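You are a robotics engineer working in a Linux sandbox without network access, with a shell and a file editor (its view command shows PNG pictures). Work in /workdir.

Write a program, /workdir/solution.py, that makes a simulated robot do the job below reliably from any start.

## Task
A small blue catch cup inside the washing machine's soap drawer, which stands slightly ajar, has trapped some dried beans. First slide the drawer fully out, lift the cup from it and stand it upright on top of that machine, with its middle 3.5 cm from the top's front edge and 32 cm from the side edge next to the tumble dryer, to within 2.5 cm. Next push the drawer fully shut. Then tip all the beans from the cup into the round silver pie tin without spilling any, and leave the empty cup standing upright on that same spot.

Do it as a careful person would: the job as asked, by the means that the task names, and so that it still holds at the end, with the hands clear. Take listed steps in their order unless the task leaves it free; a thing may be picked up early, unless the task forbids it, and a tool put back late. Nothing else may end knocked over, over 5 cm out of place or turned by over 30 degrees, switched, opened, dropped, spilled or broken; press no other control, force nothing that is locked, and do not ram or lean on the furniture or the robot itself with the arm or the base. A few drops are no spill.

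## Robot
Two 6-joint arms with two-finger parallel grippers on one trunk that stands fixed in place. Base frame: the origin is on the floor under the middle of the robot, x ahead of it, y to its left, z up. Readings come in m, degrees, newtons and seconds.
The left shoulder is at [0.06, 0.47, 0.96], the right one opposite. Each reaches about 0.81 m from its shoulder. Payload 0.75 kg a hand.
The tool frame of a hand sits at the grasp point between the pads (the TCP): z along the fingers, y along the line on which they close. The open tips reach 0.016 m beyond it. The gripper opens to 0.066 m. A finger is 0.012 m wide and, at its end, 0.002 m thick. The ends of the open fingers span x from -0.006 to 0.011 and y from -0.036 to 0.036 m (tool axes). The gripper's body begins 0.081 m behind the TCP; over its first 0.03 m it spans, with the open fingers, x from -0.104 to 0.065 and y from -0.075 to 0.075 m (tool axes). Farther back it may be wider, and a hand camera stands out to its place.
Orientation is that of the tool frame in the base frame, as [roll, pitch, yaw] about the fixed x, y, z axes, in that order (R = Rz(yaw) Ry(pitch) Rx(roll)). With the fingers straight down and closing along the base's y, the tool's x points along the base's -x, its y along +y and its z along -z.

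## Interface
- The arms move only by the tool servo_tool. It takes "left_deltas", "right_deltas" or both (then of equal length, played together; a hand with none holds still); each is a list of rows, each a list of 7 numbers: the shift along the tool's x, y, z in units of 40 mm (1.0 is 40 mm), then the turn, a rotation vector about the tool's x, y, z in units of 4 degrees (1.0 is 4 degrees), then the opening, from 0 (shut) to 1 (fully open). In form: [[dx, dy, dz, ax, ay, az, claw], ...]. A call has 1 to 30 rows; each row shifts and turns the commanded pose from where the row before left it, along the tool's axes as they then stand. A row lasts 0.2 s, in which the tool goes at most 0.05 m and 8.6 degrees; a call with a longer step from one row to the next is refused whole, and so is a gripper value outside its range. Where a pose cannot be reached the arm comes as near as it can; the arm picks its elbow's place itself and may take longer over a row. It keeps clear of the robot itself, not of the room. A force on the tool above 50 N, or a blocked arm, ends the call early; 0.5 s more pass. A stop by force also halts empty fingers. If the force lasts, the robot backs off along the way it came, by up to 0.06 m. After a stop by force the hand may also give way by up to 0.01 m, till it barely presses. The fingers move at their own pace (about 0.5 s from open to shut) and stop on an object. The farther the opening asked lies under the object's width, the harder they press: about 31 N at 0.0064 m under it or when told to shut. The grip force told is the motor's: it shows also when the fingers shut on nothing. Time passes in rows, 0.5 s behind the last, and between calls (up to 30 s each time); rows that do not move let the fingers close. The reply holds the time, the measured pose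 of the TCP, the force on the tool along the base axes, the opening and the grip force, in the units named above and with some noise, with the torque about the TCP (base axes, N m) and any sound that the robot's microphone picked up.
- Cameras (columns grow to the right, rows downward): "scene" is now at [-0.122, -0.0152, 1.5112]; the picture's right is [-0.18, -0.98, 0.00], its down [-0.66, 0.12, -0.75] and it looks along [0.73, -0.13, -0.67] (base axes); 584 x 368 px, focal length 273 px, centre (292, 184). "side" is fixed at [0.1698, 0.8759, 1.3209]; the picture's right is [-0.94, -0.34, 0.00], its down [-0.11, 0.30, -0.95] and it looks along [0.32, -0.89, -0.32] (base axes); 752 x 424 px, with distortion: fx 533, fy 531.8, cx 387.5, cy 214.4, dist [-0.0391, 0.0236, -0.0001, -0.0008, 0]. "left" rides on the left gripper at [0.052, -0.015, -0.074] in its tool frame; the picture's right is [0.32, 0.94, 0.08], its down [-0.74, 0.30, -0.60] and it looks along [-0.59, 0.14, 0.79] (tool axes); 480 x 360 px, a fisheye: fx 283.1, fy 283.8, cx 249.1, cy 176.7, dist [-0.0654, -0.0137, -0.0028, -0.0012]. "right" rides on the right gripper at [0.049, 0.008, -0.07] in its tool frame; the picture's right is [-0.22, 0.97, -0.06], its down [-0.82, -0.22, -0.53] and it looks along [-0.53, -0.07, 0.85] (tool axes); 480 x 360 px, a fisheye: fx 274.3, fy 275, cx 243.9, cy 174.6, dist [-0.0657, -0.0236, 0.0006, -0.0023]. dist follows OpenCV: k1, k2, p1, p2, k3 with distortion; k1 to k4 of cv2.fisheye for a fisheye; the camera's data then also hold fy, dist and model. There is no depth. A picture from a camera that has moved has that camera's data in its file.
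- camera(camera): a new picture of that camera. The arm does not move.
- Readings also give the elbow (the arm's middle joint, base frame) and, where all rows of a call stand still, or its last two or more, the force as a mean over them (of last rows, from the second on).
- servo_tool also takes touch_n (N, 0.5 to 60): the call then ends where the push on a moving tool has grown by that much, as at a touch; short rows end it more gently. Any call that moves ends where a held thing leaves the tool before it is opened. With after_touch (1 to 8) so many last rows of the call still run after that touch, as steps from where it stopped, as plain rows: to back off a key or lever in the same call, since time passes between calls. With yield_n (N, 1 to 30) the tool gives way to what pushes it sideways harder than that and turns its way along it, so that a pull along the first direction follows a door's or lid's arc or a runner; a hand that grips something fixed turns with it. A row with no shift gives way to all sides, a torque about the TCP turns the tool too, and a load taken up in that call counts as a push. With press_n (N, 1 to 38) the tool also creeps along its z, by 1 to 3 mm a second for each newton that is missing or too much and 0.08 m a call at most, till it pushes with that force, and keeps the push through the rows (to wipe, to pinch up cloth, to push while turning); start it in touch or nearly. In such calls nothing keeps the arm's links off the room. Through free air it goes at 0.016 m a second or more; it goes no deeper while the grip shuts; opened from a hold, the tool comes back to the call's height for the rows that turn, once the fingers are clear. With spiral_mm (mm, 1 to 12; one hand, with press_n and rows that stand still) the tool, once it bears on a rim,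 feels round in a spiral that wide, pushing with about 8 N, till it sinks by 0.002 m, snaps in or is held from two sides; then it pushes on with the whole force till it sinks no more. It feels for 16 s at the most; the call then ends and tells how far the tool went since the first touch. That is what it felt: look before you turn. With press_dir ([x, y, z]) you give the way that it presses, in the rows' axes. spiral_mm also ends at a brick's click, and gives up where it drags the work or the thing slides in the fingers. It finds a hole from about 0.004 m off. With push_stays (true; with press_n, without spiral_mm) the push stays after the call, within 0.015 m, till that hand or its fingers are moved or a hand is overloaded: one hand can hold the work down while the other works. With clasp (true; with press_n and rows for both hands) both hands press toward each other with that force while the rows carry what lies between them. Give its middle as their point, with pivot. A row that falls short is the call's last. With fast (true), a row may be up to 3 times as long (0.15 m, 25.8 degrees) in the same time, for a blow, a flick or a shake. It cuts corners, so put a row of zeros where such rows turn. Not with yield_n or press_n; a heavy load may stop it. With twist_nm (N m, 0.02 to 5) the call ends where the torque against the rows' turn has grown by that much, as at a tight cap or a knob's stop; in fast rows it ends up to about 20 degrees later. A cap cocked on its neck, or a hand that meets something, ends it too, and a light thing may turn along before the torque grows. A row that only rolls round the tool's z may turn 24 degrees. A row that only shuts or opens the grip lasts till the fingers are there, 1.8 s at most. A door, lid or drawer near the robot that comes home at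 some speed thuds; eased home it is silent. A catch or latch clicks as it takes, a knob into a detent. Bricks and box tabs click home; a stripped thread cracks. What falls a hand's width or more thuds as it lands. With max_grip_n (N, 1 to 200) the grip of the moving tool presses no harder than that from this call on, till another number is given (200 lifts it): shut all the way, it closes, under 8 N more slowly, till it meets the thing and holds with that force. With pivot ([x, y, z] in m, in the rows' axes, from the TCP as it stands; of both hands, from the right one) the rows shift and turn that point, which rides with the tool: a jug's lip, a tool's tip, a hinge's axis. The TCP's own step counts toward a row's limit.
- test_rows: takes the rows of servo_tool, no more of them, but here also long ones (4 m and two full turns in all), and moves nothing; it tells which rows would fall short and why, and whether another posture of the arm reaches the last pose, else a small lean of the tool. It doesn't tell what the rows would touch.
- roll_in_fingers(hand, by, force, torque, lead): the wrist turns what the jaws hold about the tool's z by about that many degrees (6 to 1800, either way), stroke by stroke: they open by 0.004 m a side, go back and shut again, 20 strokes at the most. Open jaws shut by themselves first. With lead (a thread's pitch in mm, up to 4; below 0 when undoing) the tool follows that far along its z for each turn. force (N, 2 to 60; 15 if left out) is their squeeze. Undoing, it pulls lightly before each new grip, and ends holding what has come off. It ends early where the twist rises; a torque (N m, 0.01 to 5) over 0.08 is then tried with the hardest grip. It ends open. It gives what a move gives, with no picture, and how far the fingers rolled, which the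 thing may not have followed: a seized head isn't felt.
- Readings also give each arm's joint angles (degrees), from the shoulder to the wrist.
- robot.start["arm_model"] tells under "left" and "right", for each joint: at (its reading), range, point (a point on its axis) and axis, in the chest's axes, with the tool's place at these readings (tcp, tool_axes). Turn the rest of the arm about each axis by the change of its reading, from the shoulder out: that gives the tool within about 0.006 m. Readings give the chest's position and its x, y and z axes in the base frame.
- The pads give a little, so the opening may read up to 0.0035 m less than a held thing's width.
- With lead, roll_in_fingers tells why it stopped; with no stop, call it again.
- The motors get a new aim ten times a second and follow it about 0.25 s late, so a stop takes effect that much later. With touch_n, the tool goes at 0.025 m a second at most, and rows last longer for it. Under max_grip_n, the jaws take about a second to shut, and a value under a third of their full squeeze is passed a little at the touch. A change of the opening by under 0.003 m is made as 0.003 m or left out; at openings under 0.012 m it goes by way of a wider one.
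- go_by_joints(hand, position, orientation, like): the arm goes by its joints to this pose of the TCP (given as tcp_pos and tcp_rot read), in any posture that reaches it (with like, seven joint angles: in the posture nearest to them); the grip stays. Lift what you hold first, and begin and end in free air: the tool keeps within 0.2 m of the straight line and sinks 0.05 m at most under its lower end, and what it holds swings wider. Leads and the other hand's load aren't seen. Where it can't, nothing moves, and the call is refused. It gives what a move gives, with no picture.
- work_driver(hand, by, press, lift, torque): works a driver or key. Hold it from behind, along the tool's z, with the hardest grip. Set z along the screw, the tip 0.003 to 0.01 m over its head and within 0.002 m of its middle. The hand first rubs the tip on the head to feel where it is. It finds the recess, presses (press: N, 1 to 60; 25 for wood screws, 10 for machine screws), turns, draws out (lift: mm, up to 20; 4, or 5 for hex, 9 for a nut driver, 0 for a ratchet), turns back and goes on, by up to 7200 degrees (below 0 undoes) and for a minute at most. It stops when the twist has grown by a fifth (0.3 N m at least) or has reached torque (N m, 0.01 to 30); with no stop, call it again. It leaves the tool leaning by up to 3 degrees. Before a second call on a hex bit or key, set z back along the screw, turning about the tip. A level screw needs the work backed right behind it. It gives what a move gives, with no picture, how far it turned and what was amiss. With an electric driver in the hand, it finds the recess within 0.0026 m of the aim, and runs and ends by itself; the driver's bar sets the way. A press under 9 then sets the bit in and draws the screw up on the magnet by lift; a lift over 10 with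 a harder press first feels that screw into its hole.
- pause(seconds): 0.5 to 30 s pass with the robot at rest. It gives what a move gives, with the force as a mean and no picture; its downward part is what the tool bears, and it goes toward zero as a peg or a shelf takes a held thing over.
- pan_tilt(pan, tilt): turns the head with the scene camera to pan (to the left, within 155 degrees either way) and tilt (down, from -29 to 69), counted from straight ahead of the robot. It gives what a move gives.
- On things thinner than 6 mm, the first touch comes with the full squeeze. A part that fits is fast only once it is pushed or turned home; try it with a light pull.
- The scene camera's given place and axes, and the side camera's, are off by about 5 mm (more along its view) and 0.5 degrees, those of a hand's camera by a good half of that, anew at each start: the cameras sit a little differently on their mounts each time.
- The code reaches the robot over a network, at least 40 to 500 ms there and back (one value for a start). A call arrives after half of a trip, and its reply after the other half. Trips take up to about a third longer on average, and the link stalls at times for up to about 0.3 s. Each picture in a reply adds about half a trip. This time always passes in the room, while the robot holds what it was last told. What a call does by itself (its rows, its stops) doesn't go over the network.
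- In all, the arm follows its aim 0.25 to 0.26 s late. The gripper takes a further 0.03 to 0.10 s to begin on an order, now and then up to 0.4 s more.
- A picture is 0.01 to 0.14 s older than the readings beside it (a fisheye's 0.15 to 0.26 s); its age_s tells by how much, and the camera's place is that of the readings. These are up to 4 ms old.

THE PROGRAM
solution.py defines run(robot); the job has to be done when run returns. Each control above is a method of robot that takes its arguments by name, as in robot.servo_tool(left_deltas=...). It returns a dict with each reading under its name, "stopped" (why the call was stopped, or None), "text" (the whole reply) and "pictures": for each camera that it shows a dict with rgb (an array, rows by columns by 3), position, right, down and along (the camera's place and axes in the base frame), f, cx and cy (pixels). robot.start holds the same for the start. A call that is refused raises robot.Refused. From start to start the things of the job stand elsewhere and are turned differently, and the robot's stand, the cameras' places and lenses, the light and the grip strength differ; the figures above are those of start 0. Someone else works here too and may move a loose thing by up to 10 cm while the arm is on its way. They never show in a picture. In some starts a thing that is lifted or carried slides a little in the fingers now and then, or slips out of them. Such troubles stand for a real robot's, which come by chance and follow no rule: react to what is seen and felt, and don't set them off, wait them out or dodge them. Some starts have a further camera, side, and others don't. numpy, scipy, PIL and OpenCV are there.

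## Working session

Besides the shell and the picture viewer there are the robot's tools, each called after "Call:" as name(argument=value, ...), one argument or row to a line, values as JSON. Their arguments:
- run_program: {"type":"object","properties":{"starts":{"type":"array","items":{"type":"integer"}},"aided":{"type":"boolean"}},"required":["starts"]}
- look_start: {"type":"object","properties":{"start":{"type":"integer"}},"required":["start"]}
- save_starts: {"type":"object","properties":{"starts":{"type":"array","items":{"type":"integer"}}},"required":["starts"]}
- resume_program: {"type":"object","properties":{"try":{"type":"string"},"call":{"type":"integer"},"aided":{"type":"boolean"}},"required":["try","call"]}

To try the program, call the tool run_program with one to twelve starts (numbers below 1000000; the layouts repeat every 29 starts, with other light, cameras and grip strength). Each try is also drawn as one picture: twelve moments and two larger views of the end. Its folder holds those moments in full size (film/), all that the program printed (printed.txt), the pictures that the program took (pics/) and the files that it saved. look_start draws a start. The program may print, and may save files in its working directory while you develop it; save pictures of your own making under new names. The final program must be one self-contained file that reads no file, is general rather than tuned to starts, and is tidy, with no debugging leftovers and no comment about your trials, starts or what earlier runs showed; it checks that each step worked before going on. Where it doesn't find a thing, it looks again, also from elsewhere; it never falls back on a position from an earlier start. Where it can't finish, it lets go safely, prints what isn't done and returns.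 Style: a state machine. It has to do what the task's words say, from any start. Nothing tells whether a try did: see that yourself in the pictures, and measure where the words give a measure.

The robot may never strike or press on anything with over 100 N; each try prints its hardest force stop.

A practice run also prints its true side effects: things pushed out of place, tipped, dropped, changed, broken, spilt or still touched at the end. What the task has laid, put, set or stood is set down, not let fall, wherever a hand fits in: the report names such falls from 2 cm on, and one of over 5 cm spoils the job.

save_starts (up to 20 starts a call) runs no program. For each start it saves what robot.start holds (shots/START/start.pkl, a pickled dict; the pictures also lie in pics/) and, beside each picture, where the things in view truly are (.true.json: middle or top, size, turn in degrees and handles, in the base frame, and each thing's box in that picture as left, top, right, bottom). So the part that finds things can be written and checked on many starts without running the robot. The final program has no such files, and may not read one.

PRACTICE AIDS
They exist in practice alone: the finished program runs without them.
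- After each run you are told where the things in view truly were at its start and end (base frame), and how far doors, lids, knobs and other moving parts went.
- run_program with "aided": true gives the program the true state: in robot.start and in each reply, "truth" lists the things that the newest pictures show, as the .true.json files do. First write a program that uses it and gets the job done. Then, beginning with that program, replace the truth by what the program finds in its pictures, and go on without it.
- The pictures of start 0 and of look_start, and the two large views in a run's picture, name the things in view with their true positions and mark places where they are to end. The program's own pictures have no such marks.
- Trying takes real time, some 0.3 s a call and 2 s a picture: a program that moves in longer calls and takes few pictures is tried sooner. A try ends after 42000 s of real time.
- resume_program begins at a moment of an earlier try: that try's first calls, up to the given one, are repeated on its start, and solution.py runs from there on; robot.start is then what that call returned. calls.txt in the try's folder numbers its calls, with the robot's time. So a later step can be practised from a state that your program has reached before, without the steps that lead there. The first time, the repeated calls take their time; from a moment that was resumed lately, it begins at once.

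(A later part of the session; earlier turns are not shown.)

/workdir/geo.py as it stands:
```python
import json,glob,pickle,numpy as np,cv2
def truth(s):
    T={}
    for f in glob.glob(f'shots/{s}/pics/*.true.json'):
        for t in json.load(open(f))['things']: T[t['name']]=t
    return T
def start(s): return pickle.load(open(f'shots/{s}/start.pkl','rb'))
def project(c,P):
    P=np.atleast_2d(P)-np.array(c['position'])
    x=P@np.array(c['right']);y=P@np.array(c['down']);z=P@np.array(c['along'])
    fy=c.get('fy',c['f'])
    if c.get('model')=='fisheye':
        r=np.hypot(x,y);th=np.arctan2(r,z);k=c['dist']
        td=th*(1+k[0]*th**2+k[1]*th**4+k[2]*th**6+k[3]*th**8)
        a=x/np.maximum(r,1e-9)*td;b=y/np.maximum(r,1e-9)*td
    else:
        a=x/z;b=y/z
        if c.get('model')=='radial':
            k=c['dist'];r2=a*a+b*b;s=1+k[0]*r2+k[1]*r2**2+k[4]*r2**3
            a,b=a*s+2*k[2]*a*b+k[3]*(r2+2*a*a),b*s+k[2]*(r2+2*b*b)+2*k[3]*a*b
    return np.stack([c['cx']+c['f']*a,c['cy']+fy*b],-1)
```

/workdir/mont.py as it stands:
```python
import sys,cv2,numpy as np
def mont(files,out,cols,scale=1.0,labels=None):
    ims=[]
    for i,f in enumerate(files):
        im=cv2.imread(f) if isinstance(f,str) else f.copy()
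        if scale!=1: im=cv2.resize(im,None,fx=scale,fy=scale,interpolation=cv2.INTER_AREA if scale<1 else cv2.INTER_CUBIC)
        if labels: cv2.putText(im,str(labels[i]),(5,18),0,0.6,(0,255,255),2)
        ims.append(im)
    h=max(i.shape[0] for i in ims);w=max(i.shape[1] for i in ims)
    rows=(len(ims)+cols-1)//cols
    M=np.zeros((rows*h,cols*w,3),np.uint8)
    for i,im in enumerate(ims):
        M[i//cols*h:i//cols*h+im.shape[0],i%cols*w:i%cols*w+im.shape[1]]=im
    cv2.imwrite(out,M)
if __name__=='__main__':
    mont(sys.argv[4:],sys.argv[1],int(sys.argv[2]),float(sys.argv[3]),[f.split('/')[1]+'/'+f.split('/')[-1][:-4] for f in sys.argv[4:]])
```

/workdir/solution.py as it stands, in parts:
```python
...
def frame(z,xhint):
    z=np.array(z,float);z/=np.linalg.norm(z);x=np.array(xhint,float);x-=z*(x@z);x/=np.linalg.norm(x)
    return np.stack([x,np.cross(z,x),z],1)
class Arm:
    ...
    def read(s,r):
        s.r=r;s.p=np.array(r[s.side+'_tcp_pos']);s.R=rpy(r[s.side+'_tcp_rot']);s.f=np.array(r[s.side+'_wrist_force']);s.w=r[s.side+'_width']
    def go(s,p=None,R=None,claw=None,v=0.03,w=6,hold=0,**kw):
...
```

View /workdir/v/a.png

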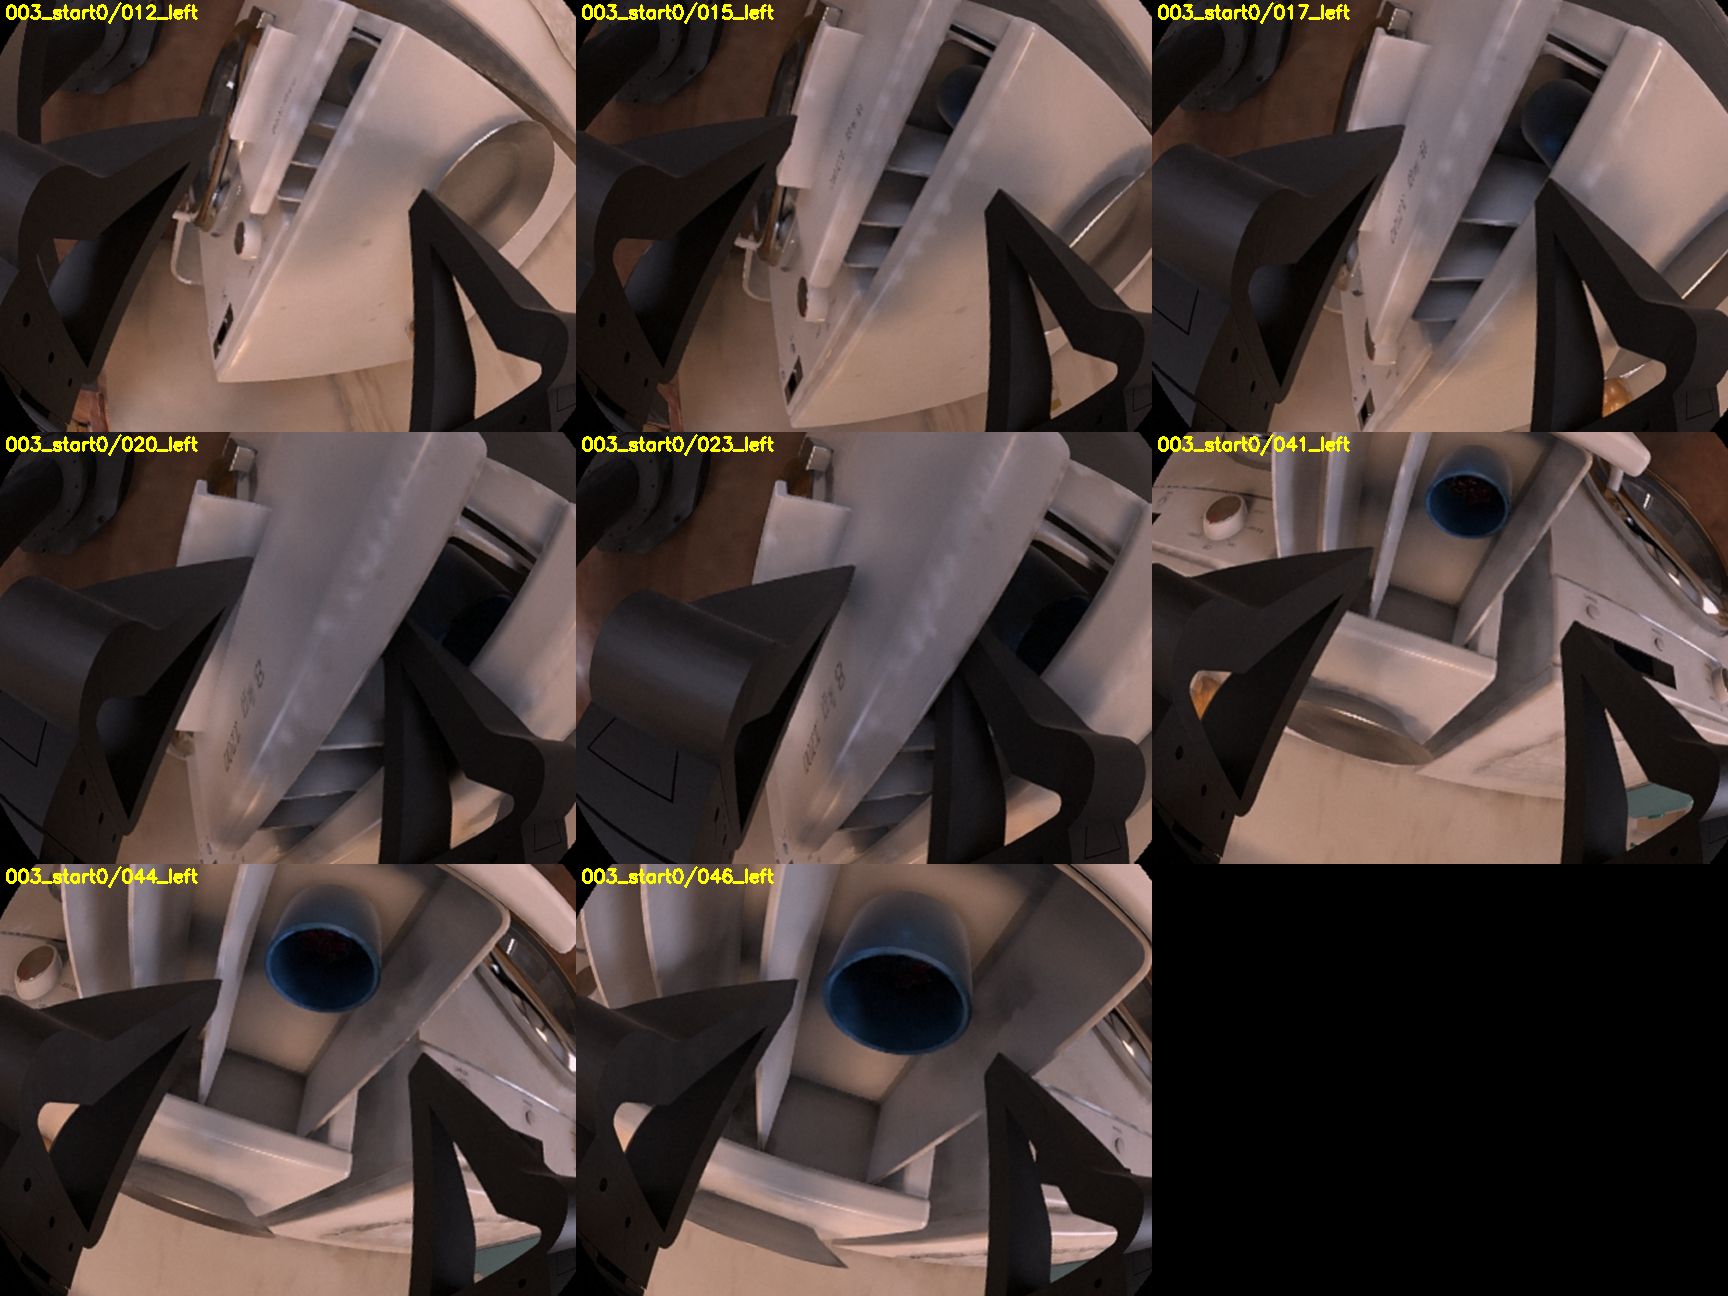

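View /workdir/v/b.png

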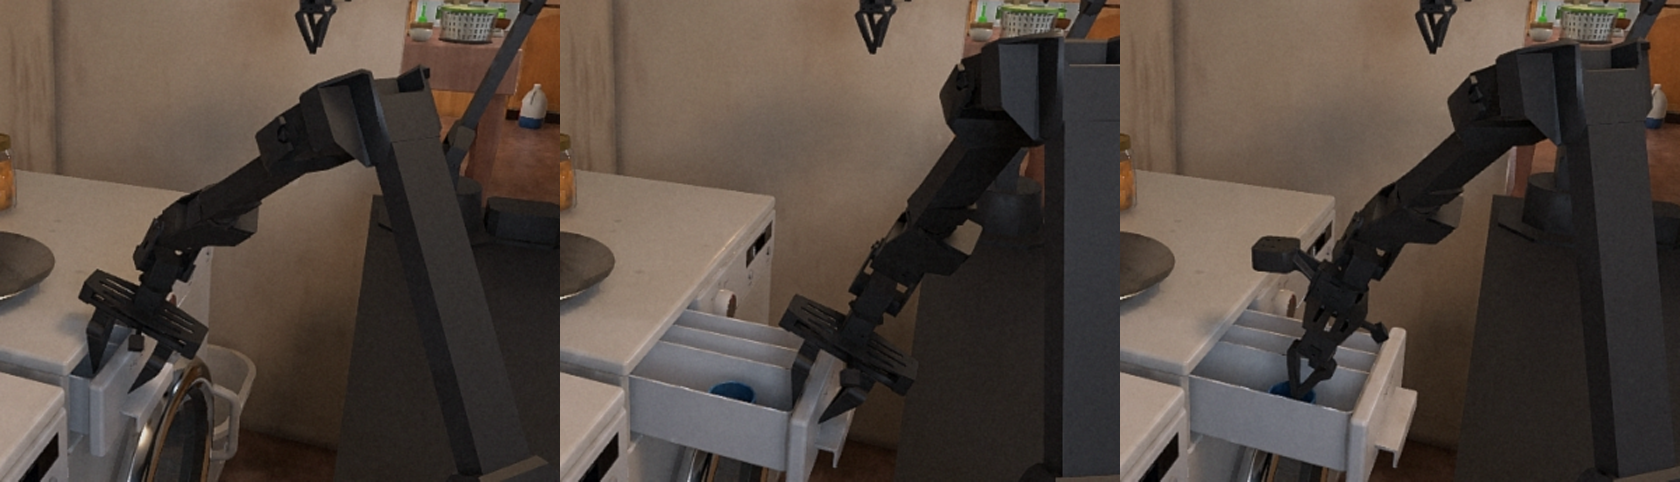

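Call:
look_start(
  start=4,
)

```text
t: 0.0
left_tcp_pos: [0.2951, 0.1969, 1.1088]
left_tcp_rot: [179.5, -0.4, 180.0]
left_wrist_force: [-0.2, -0.3, -0.7]
left_wrist_torque: [-0.03, -0.03, -0.02]
left_width: 0.066
left_finger_force: 0.0
left_joint angles: [49.3, 1.4, 0.0, 79.0, 0.0, 100.3, 49.2]
left_elbow: [0.1041, 0.4191, 1.2579]
right_tcp_pos: [0.2736, -0.0968, 1.1073]
right_tcp_rot: [-179.3, -0.4, -180.0]
right_wrist_force: [-0.4, 0.0, 0.9]
right_wrist_torque: [-0.01, -0.01, -0.01]
right_width: 0.066
right_finger_force: 0.0
right_joint angles: [60.2, 16.6, 0.0, 58.6, 0.0, 105.6, 60.2]
right_elbow: [0.131, -0.346, 1.2301]
chest position: [0.0001, 0.0001, 0.9599]
chest axes: [[1.0, 0.0, 0.0], [0.0, 1.0, 0.0], [0.0, 0.0, 1.0]]
head pan, tilt: [-3.5, 45.8]
pictures: runs/004_start4/pics/000_scene.png, runs/004_start4/pics/000_right.png, runs/004_start4/pics/000_left.png, runs/004_start4/pics/000_side.png
```

Call:
look_start(
  start=27,
)

```text
t: 0.0
left_tcp_pos: [0.2842, 0.0608, 1.1355]
left_tcp_rot: [179.3, -0.4, 179.9]
left_wrist_force: [1.8, -4.8, 2.6]
left_wrist_torque: [0.1, 0.02, 0.02]
left_width: 0.066
left_finger_force: 0.1
left_joint angles: [61.2, 32.8, 0.0, 26.0, 0.1, 122.0, 61.2]
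left_elbow: [0.1622, 0.284, 1.1801]
right_tcp_pos: [0.2647, -0.119, 1.1362]
right_tcp_rot: [-179.4, -0.4, -179.9]
right_wrist_force: [-0.1, 0.7, 0.6]
right_wrist_torque: [0.02, -0.02, 0.0]
right_width: 0.066
right_finger_force: 0.0
right_joint angles: [59.7, 12.8, 0.0, 58.4, 0.0, 109.5, 59.7]
right_elbow: [0.1231, -0.3621, 1.239]
chest position: [-0.0, 0.0, 0.9599]
chest axes: [[1.0, -0.0001, 0.0], [0.0001, 1.0, 0.0], [0.0, 0.0, 1.0]]
head pan, tilt: [-10.6, 33.8]
pictures: runs/005_start27/pics/000_scene.png, runs/005_start27/pics/000_right.png, runs/005_start27/pics/000_left.png, runs/005_start27/pics/000_side.png
```

```bash
cd /workdir && python3 mont.py v/a.png 2 1.1 runs/004_start4/pics/000_side.png runs/005_start27/pics/000_side.png
```

```text
(no output)
```

View /workdir/v/a.png

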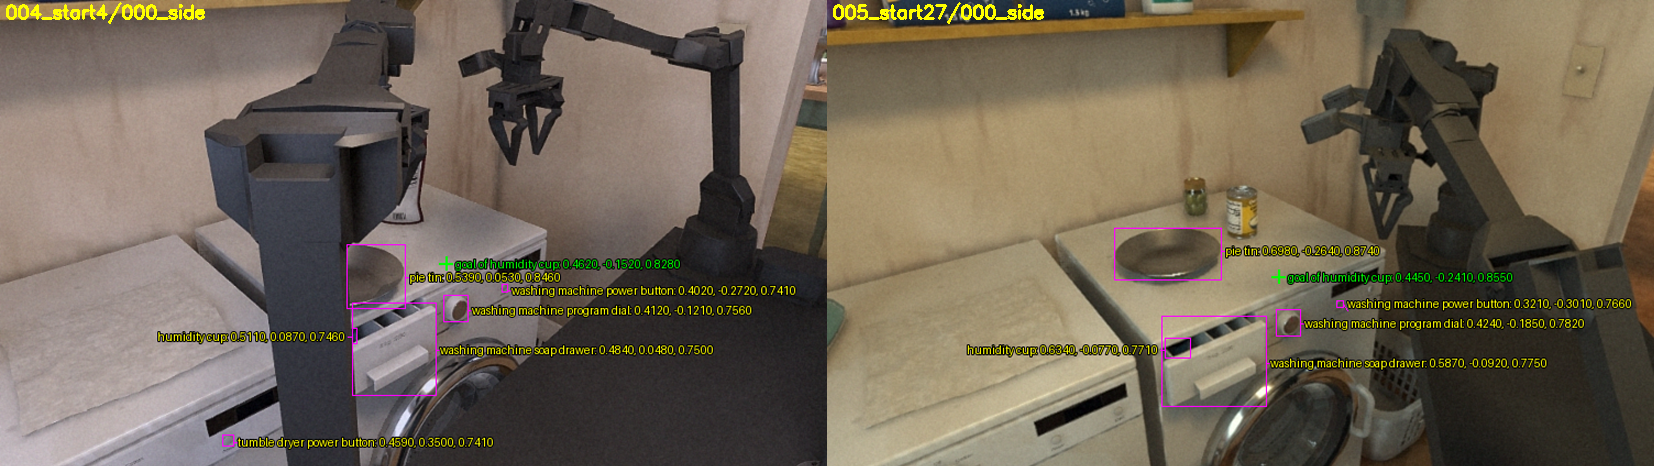

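```bash
cd /workdir && cat >> geo.py <<'E'
def mframe(T):
    """origin (front-left top corner), axes, scale from truth"""
    top=T['washing machine top'];d=T['washing machine soap drawer']
    s=(top['size'][0]+top['size'][1])/1.11
    c=np.array(top['top']);h=np.array(d['handles'][0])
    loc=np.array([-0.3020-d['now']/s,0.1925])
    v=(h-c)[:2];yaw=np.arctan2(v[1],v[0])-np.arctan2(loc[1],loc[0]);yaw=(yaw+np.pi)%(2*np.pi)-np.pi
    R=np.array([[np.cos(yaw),-np.sin(yaw),0],[np.sin(yaw),np.cos(yaw),0],[0,0,1]])
    return c+s*R@[-0.27,0.30,0],R,s
E
python3 - <<'E'
from geo import *
np.set_printoptions(precision=4,suppress=True,linewidth=200)
A=[]
for s in range(29):
    T=truth(s);o,R,k=mframe(T);f=lambda p:R.T@(np.array(p)-o)/k
    a=np.r_[np.degrees(np.arctan2(R[1,0],R[0,0]))-T['washing machine top']['yaw']-90,k,o[2]-0.85*k,f(T['washing machine soap drawer']['handles'][0]),f(T['washing machine soap drawer']['centre']),f(T['humidity cup']['centre']),f(T['washing machine program dial']['centre']),f(T['pie tin']['centre'])]
    A.append(a);print(s,o,round(np.degrees(np.arctan2(R[1,0],R[0,0])),1),round(k,3),'tin',a[-3:])
A=np.array(A);print(A.mean(0));print(A.std(0))
# mean rectified pictures
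def rect(cam,fn,us,vs):
    acc=[]
    for s in range(40):
        T=truth(s);o,R,k=mframe(T);c=start(s)['pictures'][cam]
        U,V=np.meshgrid(us,vs);P=o+k*fn(U.ravel(),V.ravel())@R.T
        uv=project(c,P).astype(np.float32).reshape(*U.shape,2)
        acc.append(cv2.remap(c['rgb'],uv[...,0],uv[...,1],cv2.INTER_LINEAR))
    return np.median(acc,0).astype(np.uint8)[...,::-1]
us=np.arange(0.7,-0.7,-0.001)
a=rect('scene',lambda u,v:np.stack([0*u,u,v],1),us,np.arange(0.1,-0.6,-0.001))
cv2.imwrite('v/a.png',a)
E
```

```text
0 [0.48   0.2132 0.866 ] -2.1 1.021 tin [ 0.1944 -0.1126  0.0186]Traceback (most recent call last):
  File "<stdin>", line 6, in <module>
KeyError: 'washing machine program dial'
```

View /workdir/v/a.png

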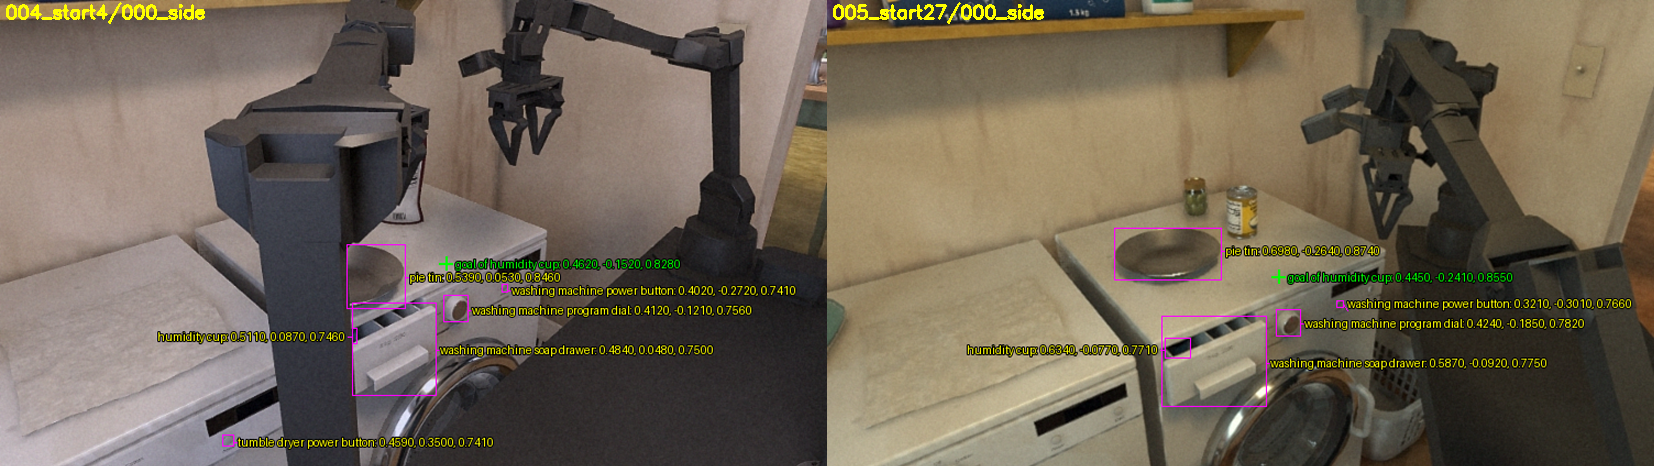

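```bash
cd /workdir && python3 - <<'E'
from geo import *
np.set_printoptions(precision=4,suppress=True,linewidth=200)
A=[]
for s in range(29):
    T=truth(s);o,R,k=mframe(T);f=lambda p:R.T@(np.array(p)-o)/k
    a=np.r_[np.degrees(np.arctan2(R[1,0],R[0,0]))-T['washing machine top']['yaw']-90,k,o[2]-0.85*k,f(T['washing machine soap drawer']['handles'][0]),f(T['washing machine soap drawer']['centre']),f(T['humidity cup']['centre']),f(T.get('washing machine program dial',{'centre':[np.nan]*3})['centre']),f(T['pie tin']['centre'])]
    A.append(a);print(s,o.round(3),round(np.degrees(np.arctan2(R[1,0],R[0,0])),1),round(k,3),'tin',a[-3:-1].round(3))
A=np.array(A);print(np.nanmean(A,0));print(np.nanstd(A,0))
def rect(cam,fn,us,vs):
    acc=[]
    for s in range(40):
        T=truth(s);o,R,k=mframe(T);c=start(s)['pictures'][cam]
        U,V=np.meshgrid(us,vs);P=o+k*fn(U.ravel(),V.ravel())@R.T
        uv=project(c,P).astype(np.float32).reshape(*U.shape,2)
        acc.append(cv2.remap(c['rgb'],uv[...,0],uv[...,1],cv2.INTER_LINEAR))
    return np.median(acc,0).astype(np.uint8)[...,::-1]
us=np.arange(0.7,-0.7,-0.001)
a=rect('scene',lambda u,v:np.stack([0*u,u,v],1),us,np.arange(0.1,-0.6,-0.001))
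cv2.imwrite('v/a.png',a)
E
```

```text
0 [0.48  0.213 0.866] -2.1 1.021 tin [ 0.194 -0.113]
1 [0.501 0.259 0.864] -3.5 1.023 tin [ 0.185 -0.101]
2 [0.467 0.312 0.86 ] -0.1 1.019 tin [ 0.224 -0.139]
3 [0.458 0.164 0.836] 4.5 0.977 tin [ 0.153 -0.1  ]
4 [0.463 0.161 0.828] -6.5 0.976 tin [ 0.09  -0.101]
5 [0.458 0.183 0.846] 4.6 1.0 tin [ 0.084 -0.112]
6 [0.515 0.205 0.837] 5.5 0.979 tin [ 0.129 -0.121]
7 [0.501 0.069 0.856] -5.0 1.0 tin [ 0.194 -0.123]
8 [0.539 0.045 0.844] -4.1 1.0 tin [ 0.092 -0.086]
9 [0.456 0.2   0.855] 5.3 1.0 tin [ 0.2  -0.13]
10 [0.474 0.063 0.826] -5.0 0.977 tin [ 0.185 -0.124]
11 [0.484 0.167 0.847] -2.0 1.0 tin [ 0.098 -0.122]
12 [0.495 0.101 0.84 ] -5.2 0.985 tin [ 0.181 -0.139]
13 [0.488 0.161 0.851] 6.2 1.0 tin [ 0.105 -0.134]
14 [0.498 0.212 0.843] 3.3 0.983 tin [ 0.166 -0.123]
15 [0.441 0.236 0.865] 2.0 1.015 tin [ 0.237 -0.159]
16 [0.546 0.178 0.841] -5.6 0.979 tin [ 0.104 -0.094]
17 [0.475 0.168 0.838] -3.3 0.979 tin [ 0.175 -0.13 ]
18 [0.488 0.16  0.868] -3.2 1.019 tin [ 0.131 -0.131]
19 [0.468 0.121 0.872] 1.8 1.023 tin [ 0.11  -0.126]
20 [0.494 0.152 0.839] 5.2 0.977 tin [ 0.162 -0.12 ]
21 [0.467 0.069 0.87 ] -3.0 1.017 tin [ 0.099 -0.132]
22 [0.446 0.207 0.858] -0.1 1.0 tin [ 0.123 -0.109]
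23 [0.498 0.045 0.847] -4.6 1.0 tin [ 0.185 -0.146]
24 [0.468 0.122 0.857] -2.9 1.0 tin [ 0.108 -0.129]
25 [0.486 0.132 0.857] -4.8 1.0 tin [ 0.1   -0.092]
26 [0.475 0.044 0.825] -6.3 0.979 tin [ 0.192 -0.148]
27 [0.641 0.012 0.855] -44.0 1.0 tin [ 0.233 -0.159]
28 [0.488 0.124 0.856] -4.8 1.0 tin [ 0.121 -0.099]
[ 0.3906  0.9975  0.002  -0.0716 -0.1077 -0.0989  0.0335 -0.1128 -0.0804  0.0567 -0.069  -0.0839 -0.0193 -0.293  -0.0735  0.1504 -0.1221  0.0187]
[0.3355 0.0154 0.005  0.0004 0.0002 0.0004 0.0004 0.0004 0.0005 0.0004 0.0004 0.0004 0.0004 0.0004 0.0005 0.0466 0.0189 0.0004]
```

```bash
cd /workdir && sed -i 's/-0.3020-d/-0.3031-d/; s/,0.1925\])/,0.190])/' geo.py && python3 - <<'E'
from geo import *
def rect(cam,fn,us,vs):
    acc=[]
    for s in range(40):
        T=truth(s);o,R,k=mframe(T);c=start(s)['pictures'][cam]
        U,V=np.meshgrid(us,vs);P=o+k*fn(U.ravel(),V.ravel())@R.T
        uv=project(c,P).astype(np.float32).reshape(*U.shape,2)
        acc.append(cv2.remap(c['rgb'],uv[...,0],uv[...,1],cv2.INTER_LINEAR))
    return np.median(acc,0).astype(np.uint8)[...,::-1].copy()
us=np.arange(0.3,-0.7,-0.000667)
a=rect('scene',lambda u,v:np.stack([0*u,u,v],1),us,np.arange(0.05,-0.45,-0.000667))
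for i in range(10):
    cv2.line(a,(i*150,0),(i*150,20),(0,255,255));cv2.putText(a,'%.1f'%(0.3-i*.1),(i*150+2,30),0,.5,(0,0,255))
for i in range(10):
    cv2.line(a,(0,i*75),(20,i*75),(0,255,255));cv2.putText(a,'%.2f'%(0.05-i*.05),(22,i*75+4),0,.5,(0,0,255))
cv2.imwrite('v/a.png',a)
E
```

```text
(no output)
```

View /workdir/v/a.png

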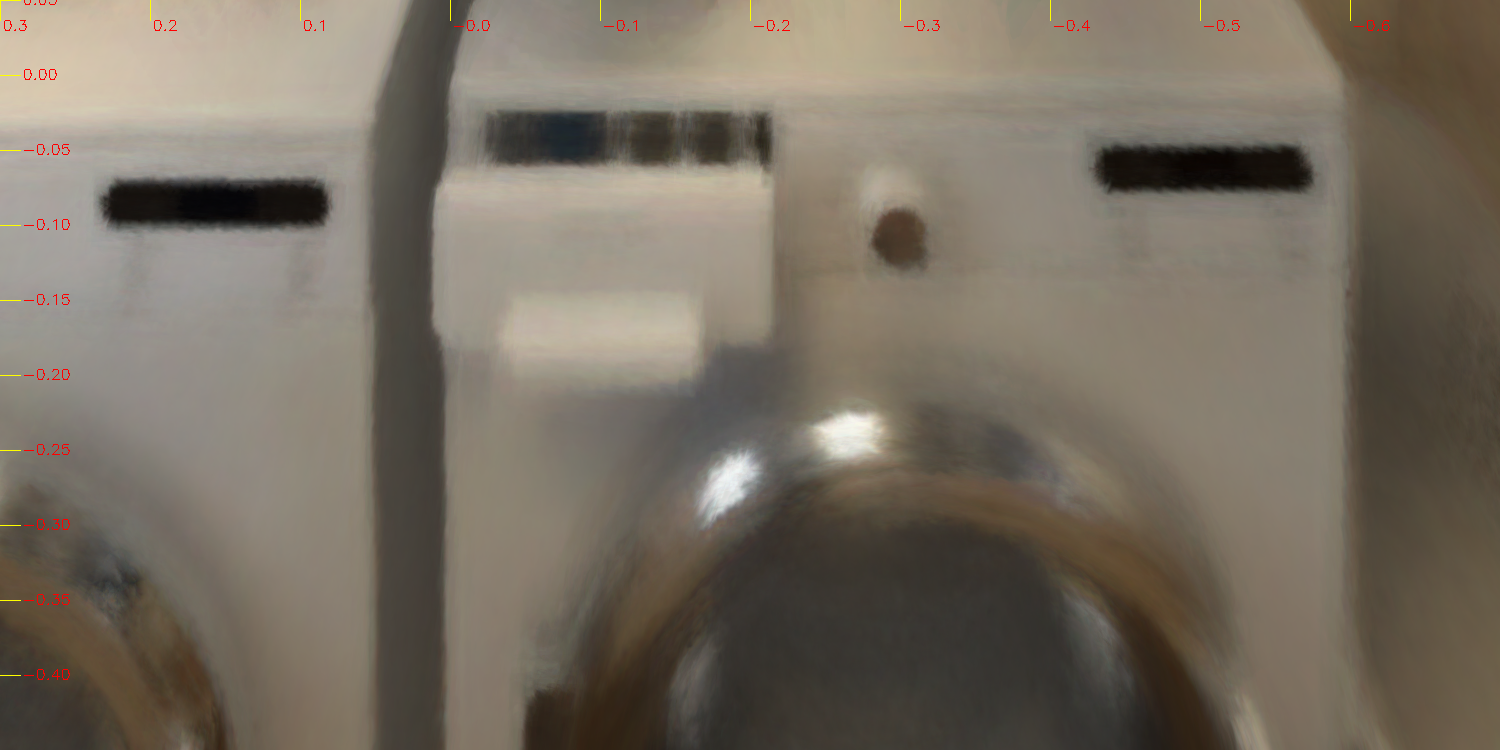

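```bash
cd /workdir && sed -n 30,38p runs/003_start0/calls.txt; sed -n '1,/^def run/p' solution.py | head -n -1 > exp_head.py
cat >> exp_head.py <<'E'
def look_pose(robot_pic,A0p,A0R,pos,target,downhint):
    """tool pose that puts the hand camera at pos looking at target"""
    Rc=np.stack([robot_pic['right'],robot_pic['down'],robot_pic['along']],1)
    Rtc=A0R.T@Rc;ptc=A0R.T@(robot_pic['position']-A0p)
    z=np.array(target,float)-pos;z/=np.linalg.norm(z);y=np.array(downhint,float);y-=z*(y@z);y/=np.linalg.norm(y)
    R=Rot.from_matrix(np.stack([np.cross(y,z),y,z],1)@Rtc.T).as_matrix()
    return np.array(pos)-R@ptc,R
E
cp exp_head.py solution.py; cat >> solution.py <<'E'
def run(robot):
    L=Arm(robot,'left');Rr=Arm(robot,'right')
    D=frame([0,0,-1],[-1,0,0])
    o=np.array([0.48,0.213,0.866])
    L.go(o+[-0.17,-0.1,0.10],D,claw=1);r=robot.camera(camera='left');lp,lR,lpic=L.p,L.R,r['pictures']['left']
    L.go(o+[-0.17,-0.07,0.03],D);robot.camera(camera='left')
    L.go(o+[-0.10,-0.07,0.0],D);robot.camera(camera='left')
    Dy=frame([0,0,-1],[0,1,0])
    L.go(o+[-0.105,-0.03,0.12],Dy);robot.camera(camera='left')
    L.go(o+[-0.105,-0.05,0.03],Dy);robot.camera(camera='left')
    L.go(o+[-0.105,-0.07,-0.02],Dy);robot.camera(camera='left')
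    L.go(o+[-0.105,-0.07,0.05],Dy)
    L.go(o+[-0.13,0.07,0.05],Dy);robot.camera(camera='left')
    L.go([0.3,0.47,1.15],D)
    robot.pan_tilt(pan=0,tilt=50);robot.camera(camera='scene');robot.camera(camera='side')
    r=robot.camera(camera='right');Rr.read(r);rp,rR,rpic=Rr.p,Rr.R,r['pictures']['right']
    Rr.go(o+[-0.13,-0.2,0.1],frame([0,0,-1],[0,-1,0]));robot.camera(camera='right')
    g=np.array([0.35,0.12,1.0])
    Rr.go(*look_pose(rpic,rp,rR,g+[0,-0.27,0.07],g+[0,0,0.17],[0,0,1]))
    L.go(g,D);robot.camera(camera='right')
    L.go(g,Dy);robot.camera(camera='right')
    L.go(claw=0);robot.camera(camera='right');robot.camera(camera='left')
E
```

```text
30 29.6 s servo_tool
31 29.7 s camera
32 29.9 s camera
33 31.8 s servo_tool
34 33.0 s servo_tool
35 33.1 s camera
36 36.8 s servo_tool
37 36.9 s camera
38 38.2 s servo_tool
```

Call:
resume_program(
  try="003_start0",
  call=34,
  aided=true,
)

```text
start 0: the program crashed; ended at 55 s after 20 calls; force stops 0; side effects: none; picture: runs/006_start0/film.png
truly, at the start (base frame, m): washing machine soap drawer middle [0.51, 0.097, 0.784], slid to 0.0408 (shut 0.0, open 0.204); humidity cup middle [0.535, 0.141, 0.78], turned 178.0 degrees; washing machine top top [0.744, -0.103, 0.866], turned -92.0 degrees; pie tin middle [0.674, 0.091, 0.885], turned 115.0 degrees; washing machine program dial middle [0.449, -0.085, 0.791], turned to -0.0 degrees (shut 0.0, open 315.0); tumble dryer start button middle [0.453, 0.303, 0.775], slid to -0.0 (shut 0.0, open 0.002); washing machine power button middle [0.451, -0.244, 0.775], slid to -0.0 (shut 0.0, open 0.002)
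truly, at the end (base frame, m): washing machine soap drawer middle [0.346, 0.104, 0.784], slid to 0.2041 (shut 0.0, open 0.204); humidity cup middle [0.37, 0.147, 0.78], turned 178.0 degrees; washing machine top top [0.744, -0.103, 0.866], turned -92.0 degrees; pie tin middle [0.674, 0.091, 0.885], turned 115.0 degrees; tumble dryer program dial middle [0.456, 0.568, 0.791], turned to -0.0 degrees (shut 0.0, open 315.0); tumble dryer power button middle [0.458, 0.41, 0.775], slid to -0.0 (shut 0.0, open 0.002); tumble dryer start button middle [0.453, 0.303, 0.775], slid to -0.0 (shut 0.0, open 0.002)
truly, parts that move: washing machine soap drawer slides from 0 (shut) to 204 (open) mm: 40.8 at the start, 39 to 204.1 on the way, 204.1 at the end; washing machine program dial turns from 0 (shut) to 315 (open) degrees: -0 at the start, -0 to -0 on the way, -0 at the end; tumble dryer start button slides from 0 (shut) to 2 (open) mm: -0 at the start, -0 to -0 on the way, -0 at the end; washing machine power button slides from 0 (shut) to 2 (open) mm: -0 at the start, -0 to -0 on the way, -0 at the end; tumble dryer program dial turns from 0 (shut) to 315 (open) degrees: -0 at the start, -0 to -0 on the way, -0 at the end; tumble dryer power button slides from 0 (shut) to 2 (open) mm: -0 at the start, -0 to -0 on the way, -0 at the end; washing machine start button slides from 0 (shut) to 2 (open) mm: -0 at the start, -0 to -0 on the way, -0 at the end; washing machine door turns from 0 (shut) to 130 (open) degrees: 0 at the start, 0 to 0 on the way, 0 at the end
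left t 36.8 n 16 err mm [-3.  -0.8 12.5] deg [-1.2 -0.7 -0.8] F [-9.5 13.5 -4.1] w 0.0655 0.1 q [55.3, 15.0, 0.0, 85.8, 0.2, 77.9, 54.4] None []
left t 38.2 n 3 err mm [-0.4 -5.9 15.8] deg [-1.7 -0.7 -0.3] F [ 2.7 -3.5  5.5] w 0.0655 0.0 q [52.9, 15.2, 0.0, 98.9, 0.6, 64.2, 52.2] None []
left t 39.6 n 3 err mm [-4.2 -4.  13.8] deg [-1.6 -0.4 -0.3] F [-11.8  11.6  -1.5] w 0.0655 0.0 q [46.0, 25.0, 0.0, 90.1, 0.9, 63.5, 45.2] None []
left t 43.4 n 15 err mm [-3.2 -2.6 -4. ] deg [-0.2  1.1  0.3] F [-1.4  0.2 -9.7] w 0.0655 0.1 q [42.5, 14.5, 0.0, 85.7, 0.9, 80.4, -47.4] None []
left t 45.0 n 4 err mm [ 0.9 -4.1 17.7] deg [-1.7 -0.5  0. ] F [ 2.5 -0.6  5.3] w 0.0655 0.1 q [44.2, 19.9, 0.0, 91.3, 0.9, 67.3, -46.2] None []
left t 46.2 n 2 err mm [-1.4 -3.6 14.6] deg [-1.3 -0.1  0. ] F [-6.8  6.4  2.6] w 0.0655 0.0 q [46.1, 26.6, 0.0, 91.5, 0.9, 61.0, -44.3] None []
left t 47.6 n 3 err mm [-3.3 -1.7 -4.2] deg [-0.1  1.1 -0.1] F [-0.7  0.8 -8.8] w 0.0655 0.0 q [46.1, 23.2, 0.0, 86.5, 0.9, 71.1, -44.3] None []
left t 49.2 n 5 err mm [-0.9 -5.6  1.4] deg [-1.   0.9 -0.1] F [12.2 -8.1  0.6] w 0.0655 0.0 q [32.9, 4.3, 0.0, 113.0, 1.4, 62.9, -57.9] None []
left t 53.0 n 15 err mm [ 0.2  3.4 -5.3] deg [-2.1  1.1 -0.8] F [-0.2 -1.2 -8.9] w 0.0655 0.1 q [-2.5, -19.6, 0.0, 93.8, 2.2, 107.0, -2.7] None []
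Traceback (most recent call last):
  File "solution.py", line 47, in run
    r=robot.camera(camera='right');Rr.read(r);rp,rR,rpic=Rr.p,Rr.R,r['pictures']['right']
                                   ~~~~~~~^^^
  File "solution.py", line 11, in read
    s.r=r;s.p=np.array(r[s.side+'_tcp_pos']);s.R=rpy(r[s.side+'_tcp_rot']);s.f=np.array(r[s.side+'_wrist_force']);s.w=r[s.side+'_width']
                       ~^^^^^^^^^^^^^^^^^^^
KeyError: 'right_tcp_pos'
```

```bash
cd /workdir && sed -i 's/;Rr.read(r);rp/;rp/' solution.py
```

```text
(no output)
```

Call:
resume_program(
  try="003_start0",
  call=34,
  aided=true,
)

```text
start 0: the program ran to its end; ended at 72 s after 30 calls; force stops 0; side effects: none; picture: runs/007_start0/film.png
truly, at the start (base frame, m): washing machine soap drawer middle [0.51, 0.097, 0.784], slid to 0.0408 (shut 0.0, open 0.204); humidity cup middle [0.535, 0.141, 0.78], turned 178.0 degrees; washing machine top top [0.744, -0.103, 0.866], turned -92.0 degrees; pie tin middle [0.674, 0.091, 0.885], turned 115.0 degrees; washing machine program dial middle [0.449, -0.085, 0.791], turned to -0.0 degrees (shut 0.0, open 315.0); tumble dryer start button middle [0.453, 0.303, 0.775], slid to -0.0 (shut 0.0, open 0.002); washing machine power button middle [0.451, -0.244, 0.775], slid to -0.0 (shut 0.0, open 0.002)
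truly, at the end (base frame, m): washing machine soap drawer middle [0.346, 0.104, 0.784], slid to 0.2041 (shut 0.0, open 0.204); humidity cup middle [0.37, 0.147, 0.78], turned 178.0 degrees; washing machine top top [0.744, -0.103, 0.866], turned -92.0 degrees; pie tin middle [0.674, 0.091, 0.885], turned 115.0 degrees; tumble dryer start button middle [0.453, 0.303, 0.775], slid to -0.0 (shut 0.0, open 0.002); washing machine program dial middle [0.449, -0.085, 0.791], turned to -0.0 degrees (shut 0.0, open 315.0); washing machine power button middle [0.451, -0.244, 0.775], slid to -0.0 (shut 0.0, open 0.002)
truly, parts that move: washing machine soap drawer slides from 0 (shut) to 204 (open) mm: 40.8 at the start, 40.8 to 204.1 on the way, 204.1 at the end; washing machine program dial turns from 0 (shut) to 315 (open) degrees: -0 at the start, -0 to -0 on the way, -0 at the end; tumble dryer start button slides from 0 (shut) to 2 (open) mm: -0 at the start, -0 to -0 on the way, -0 at the end; washing machine power button slides from 0 (shut) to 2 (open) mm: -0 at the start, -0 to -0 on the way, -0 at the end; washing machine start button slides from 0 (shut) to 2 (open) mm: -0 at the start, -0 to -0 on the way, -0 at the end; tumble dryer program dial turns from 0 (shut) to 315 (open) degrees: -0 at the start, -0 to -0 on the way, -0 at the end; tumble dryer power button slides from 0 (shut) to 2 (open) mm: -0 at the start, -0 to -0 on the way, -0 at the end
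left t 36.8 n 16 err mm [-3.  -0.8 12.5] deg [-1.2 -0.7 -0.8] F [-9.5 13.5 -4.1] w 0.0655 0.1 q [55.3, 15.0, 0.0, 85.8, 0.2, 77.9, 54.4] None []
left t 38.3 n 3 err mm [-0.3 -6.  16. ] deg [-1.8 -0.7 -0.3] F [ 2.7 -3.5  5.6] w 0.0655 0.0 q [52.9, 15.2, 0.0, 98.9, 0.6, 64.2, 52.2] None []
left t 39.6 n 3 err mm [-4.4 -3.5 13.9] deg [-1.6 -0.4 -0.3] F [-11.8  11.7  -1.3] w 0.0655 0.0 q [45.9, 24.9, 0.0, 90.2, 0.9, 63.5, 45.2] None []
left t 43.4 n 15 err mm [-2.8 -2.2 -4.5] deg [-0.2  1.4  0.2] F [-1.1 -0.1 -9.8] w 0.0655 0.1 q [42.3, 14.7, 0.0, 85.6, 1.1, 80.7, -47.8] None []
left t 45.0 n 4 err mm [ 0.7 -4.3 17.9] deg [-1.8 -0.4 -0.2] F [ 2.4 -0.7  5.3] w 0.0655 0.1 q [44.1, 19.9, 0.0, 91.3, 1.1, 67.3, -46.5] None []
left t 46.2 n 2 err mm [-1.8 -3.7 14.5] deg [-1.4  0.1 -0.1] F [-7.3  7.   2.4] w 0.0655 0.0 q [46.1, 26.6, 0.0, 91.5, 1.1, 60.9, -44.6] None []
left t 47.6 n 3 err mm [-3.4 -2.2 -4.5] deg [-0.1  1.4 -0.3] F [-0.2  1.2 -8.8] w 0.0655 0.0 q [46.1, 23.4, 0.0, 86.3, 1.1, 71.3, -44.6] None []
left t 49.2 n 5 err mm [-0.9 -5.5  0.5] deg [-0.9  0.9 -0.1] F [12.1 -8.1  0.5] w 0.0655 0.0 q [32.9, 4.4, 0.0, 113.0, 1.3, 62.9, -57.9] None []
left t 53.0 n 15 err mm [ 0.1  3.6 -4.9] deg [-2.1  0.8 -0.7] F [-0.2 -1.2 -9. ] w 0.0655 0.1 q [-2.5, -19.8, 0.0, 93.9, 2.1, 106.9, -2.7] None []
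right t 59.3 n 18 err mm [-2.3 -3.  -0.5] deg [-0.6 -0.5 -0.3] F [-16.5 -29.   -8.5] w 0.0659 0.0 q [59.3, 49.0, 0.0, 30.8, -0.8, 100.5, -30.5] None []
right t 62.9 n 14 err mm [ -0.9   3.5 -10.6] deg [-1.8  0.3  0.4] F [12.5 11.1 -0.6] w 0.0659 0.0 q [36.7, 2.5, 0.0, 110.3, 92.4, 48.5, -122.4] None []
left t 66.1 n 13 err mm [-4.9  3.2 12.9] deg [-1.3  0.1 -0.4] F [-10.6  13.5  -4.1] w 0.0655 0.1 q [50.2, 17.3, 0.0, 75.8, 1.0, 86.0, 49.7] None []
left t 69.9 n 15 err mm [-2.4  0.4 13.9] deg [-1.3 -0.4  0.3] F [-12.4  14.4  -7.1] w 0.0655 0.0 q [50.3, 17.9, 0.0, 74.8, 0.6, 86.1, -39.5] None []
left t 71.3 n 1 err mm [-2.7  0.1 13.9] deg [-1.4 -0.3 -0.1] F [-3.9  5.   0.3] w 0.0 22.4 q [50.3, 17.9, 0.0, 74.7, 0.7, 86.1, -39.9] None []
```

```bash
cd /workdir && P=runs/007_start0/pics; ls $P/*.png; python3 mont.py v/a.png 4 1 $(ls $P/*_left.png $P/*_right.png | grep -v 000_)
```

```text
runs/007_start0/pics/044_left.png
runs/007_start0/pics/046_left.png
runs/007_start0/pics/048_left.png
runs/007_start0/pics/051_left.png
runs/007_start0/pics/053_left.png
runs/007_start0/pics/055_left.png
runs/007_start0/pics/059_left.png
runs/007_start0/pics/063_scene.png
runs/007_start0/pics/064_side.png
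runs/007_start0/pics/065_right.png
runs/007_start0/pics/067_right.png
runs/007_start0/pics/071_right.png
runs/007_start0/pics/074_right.png
runs/007_start0/pics/076_right.png
runs/007_start0/pics/077_left.png
```

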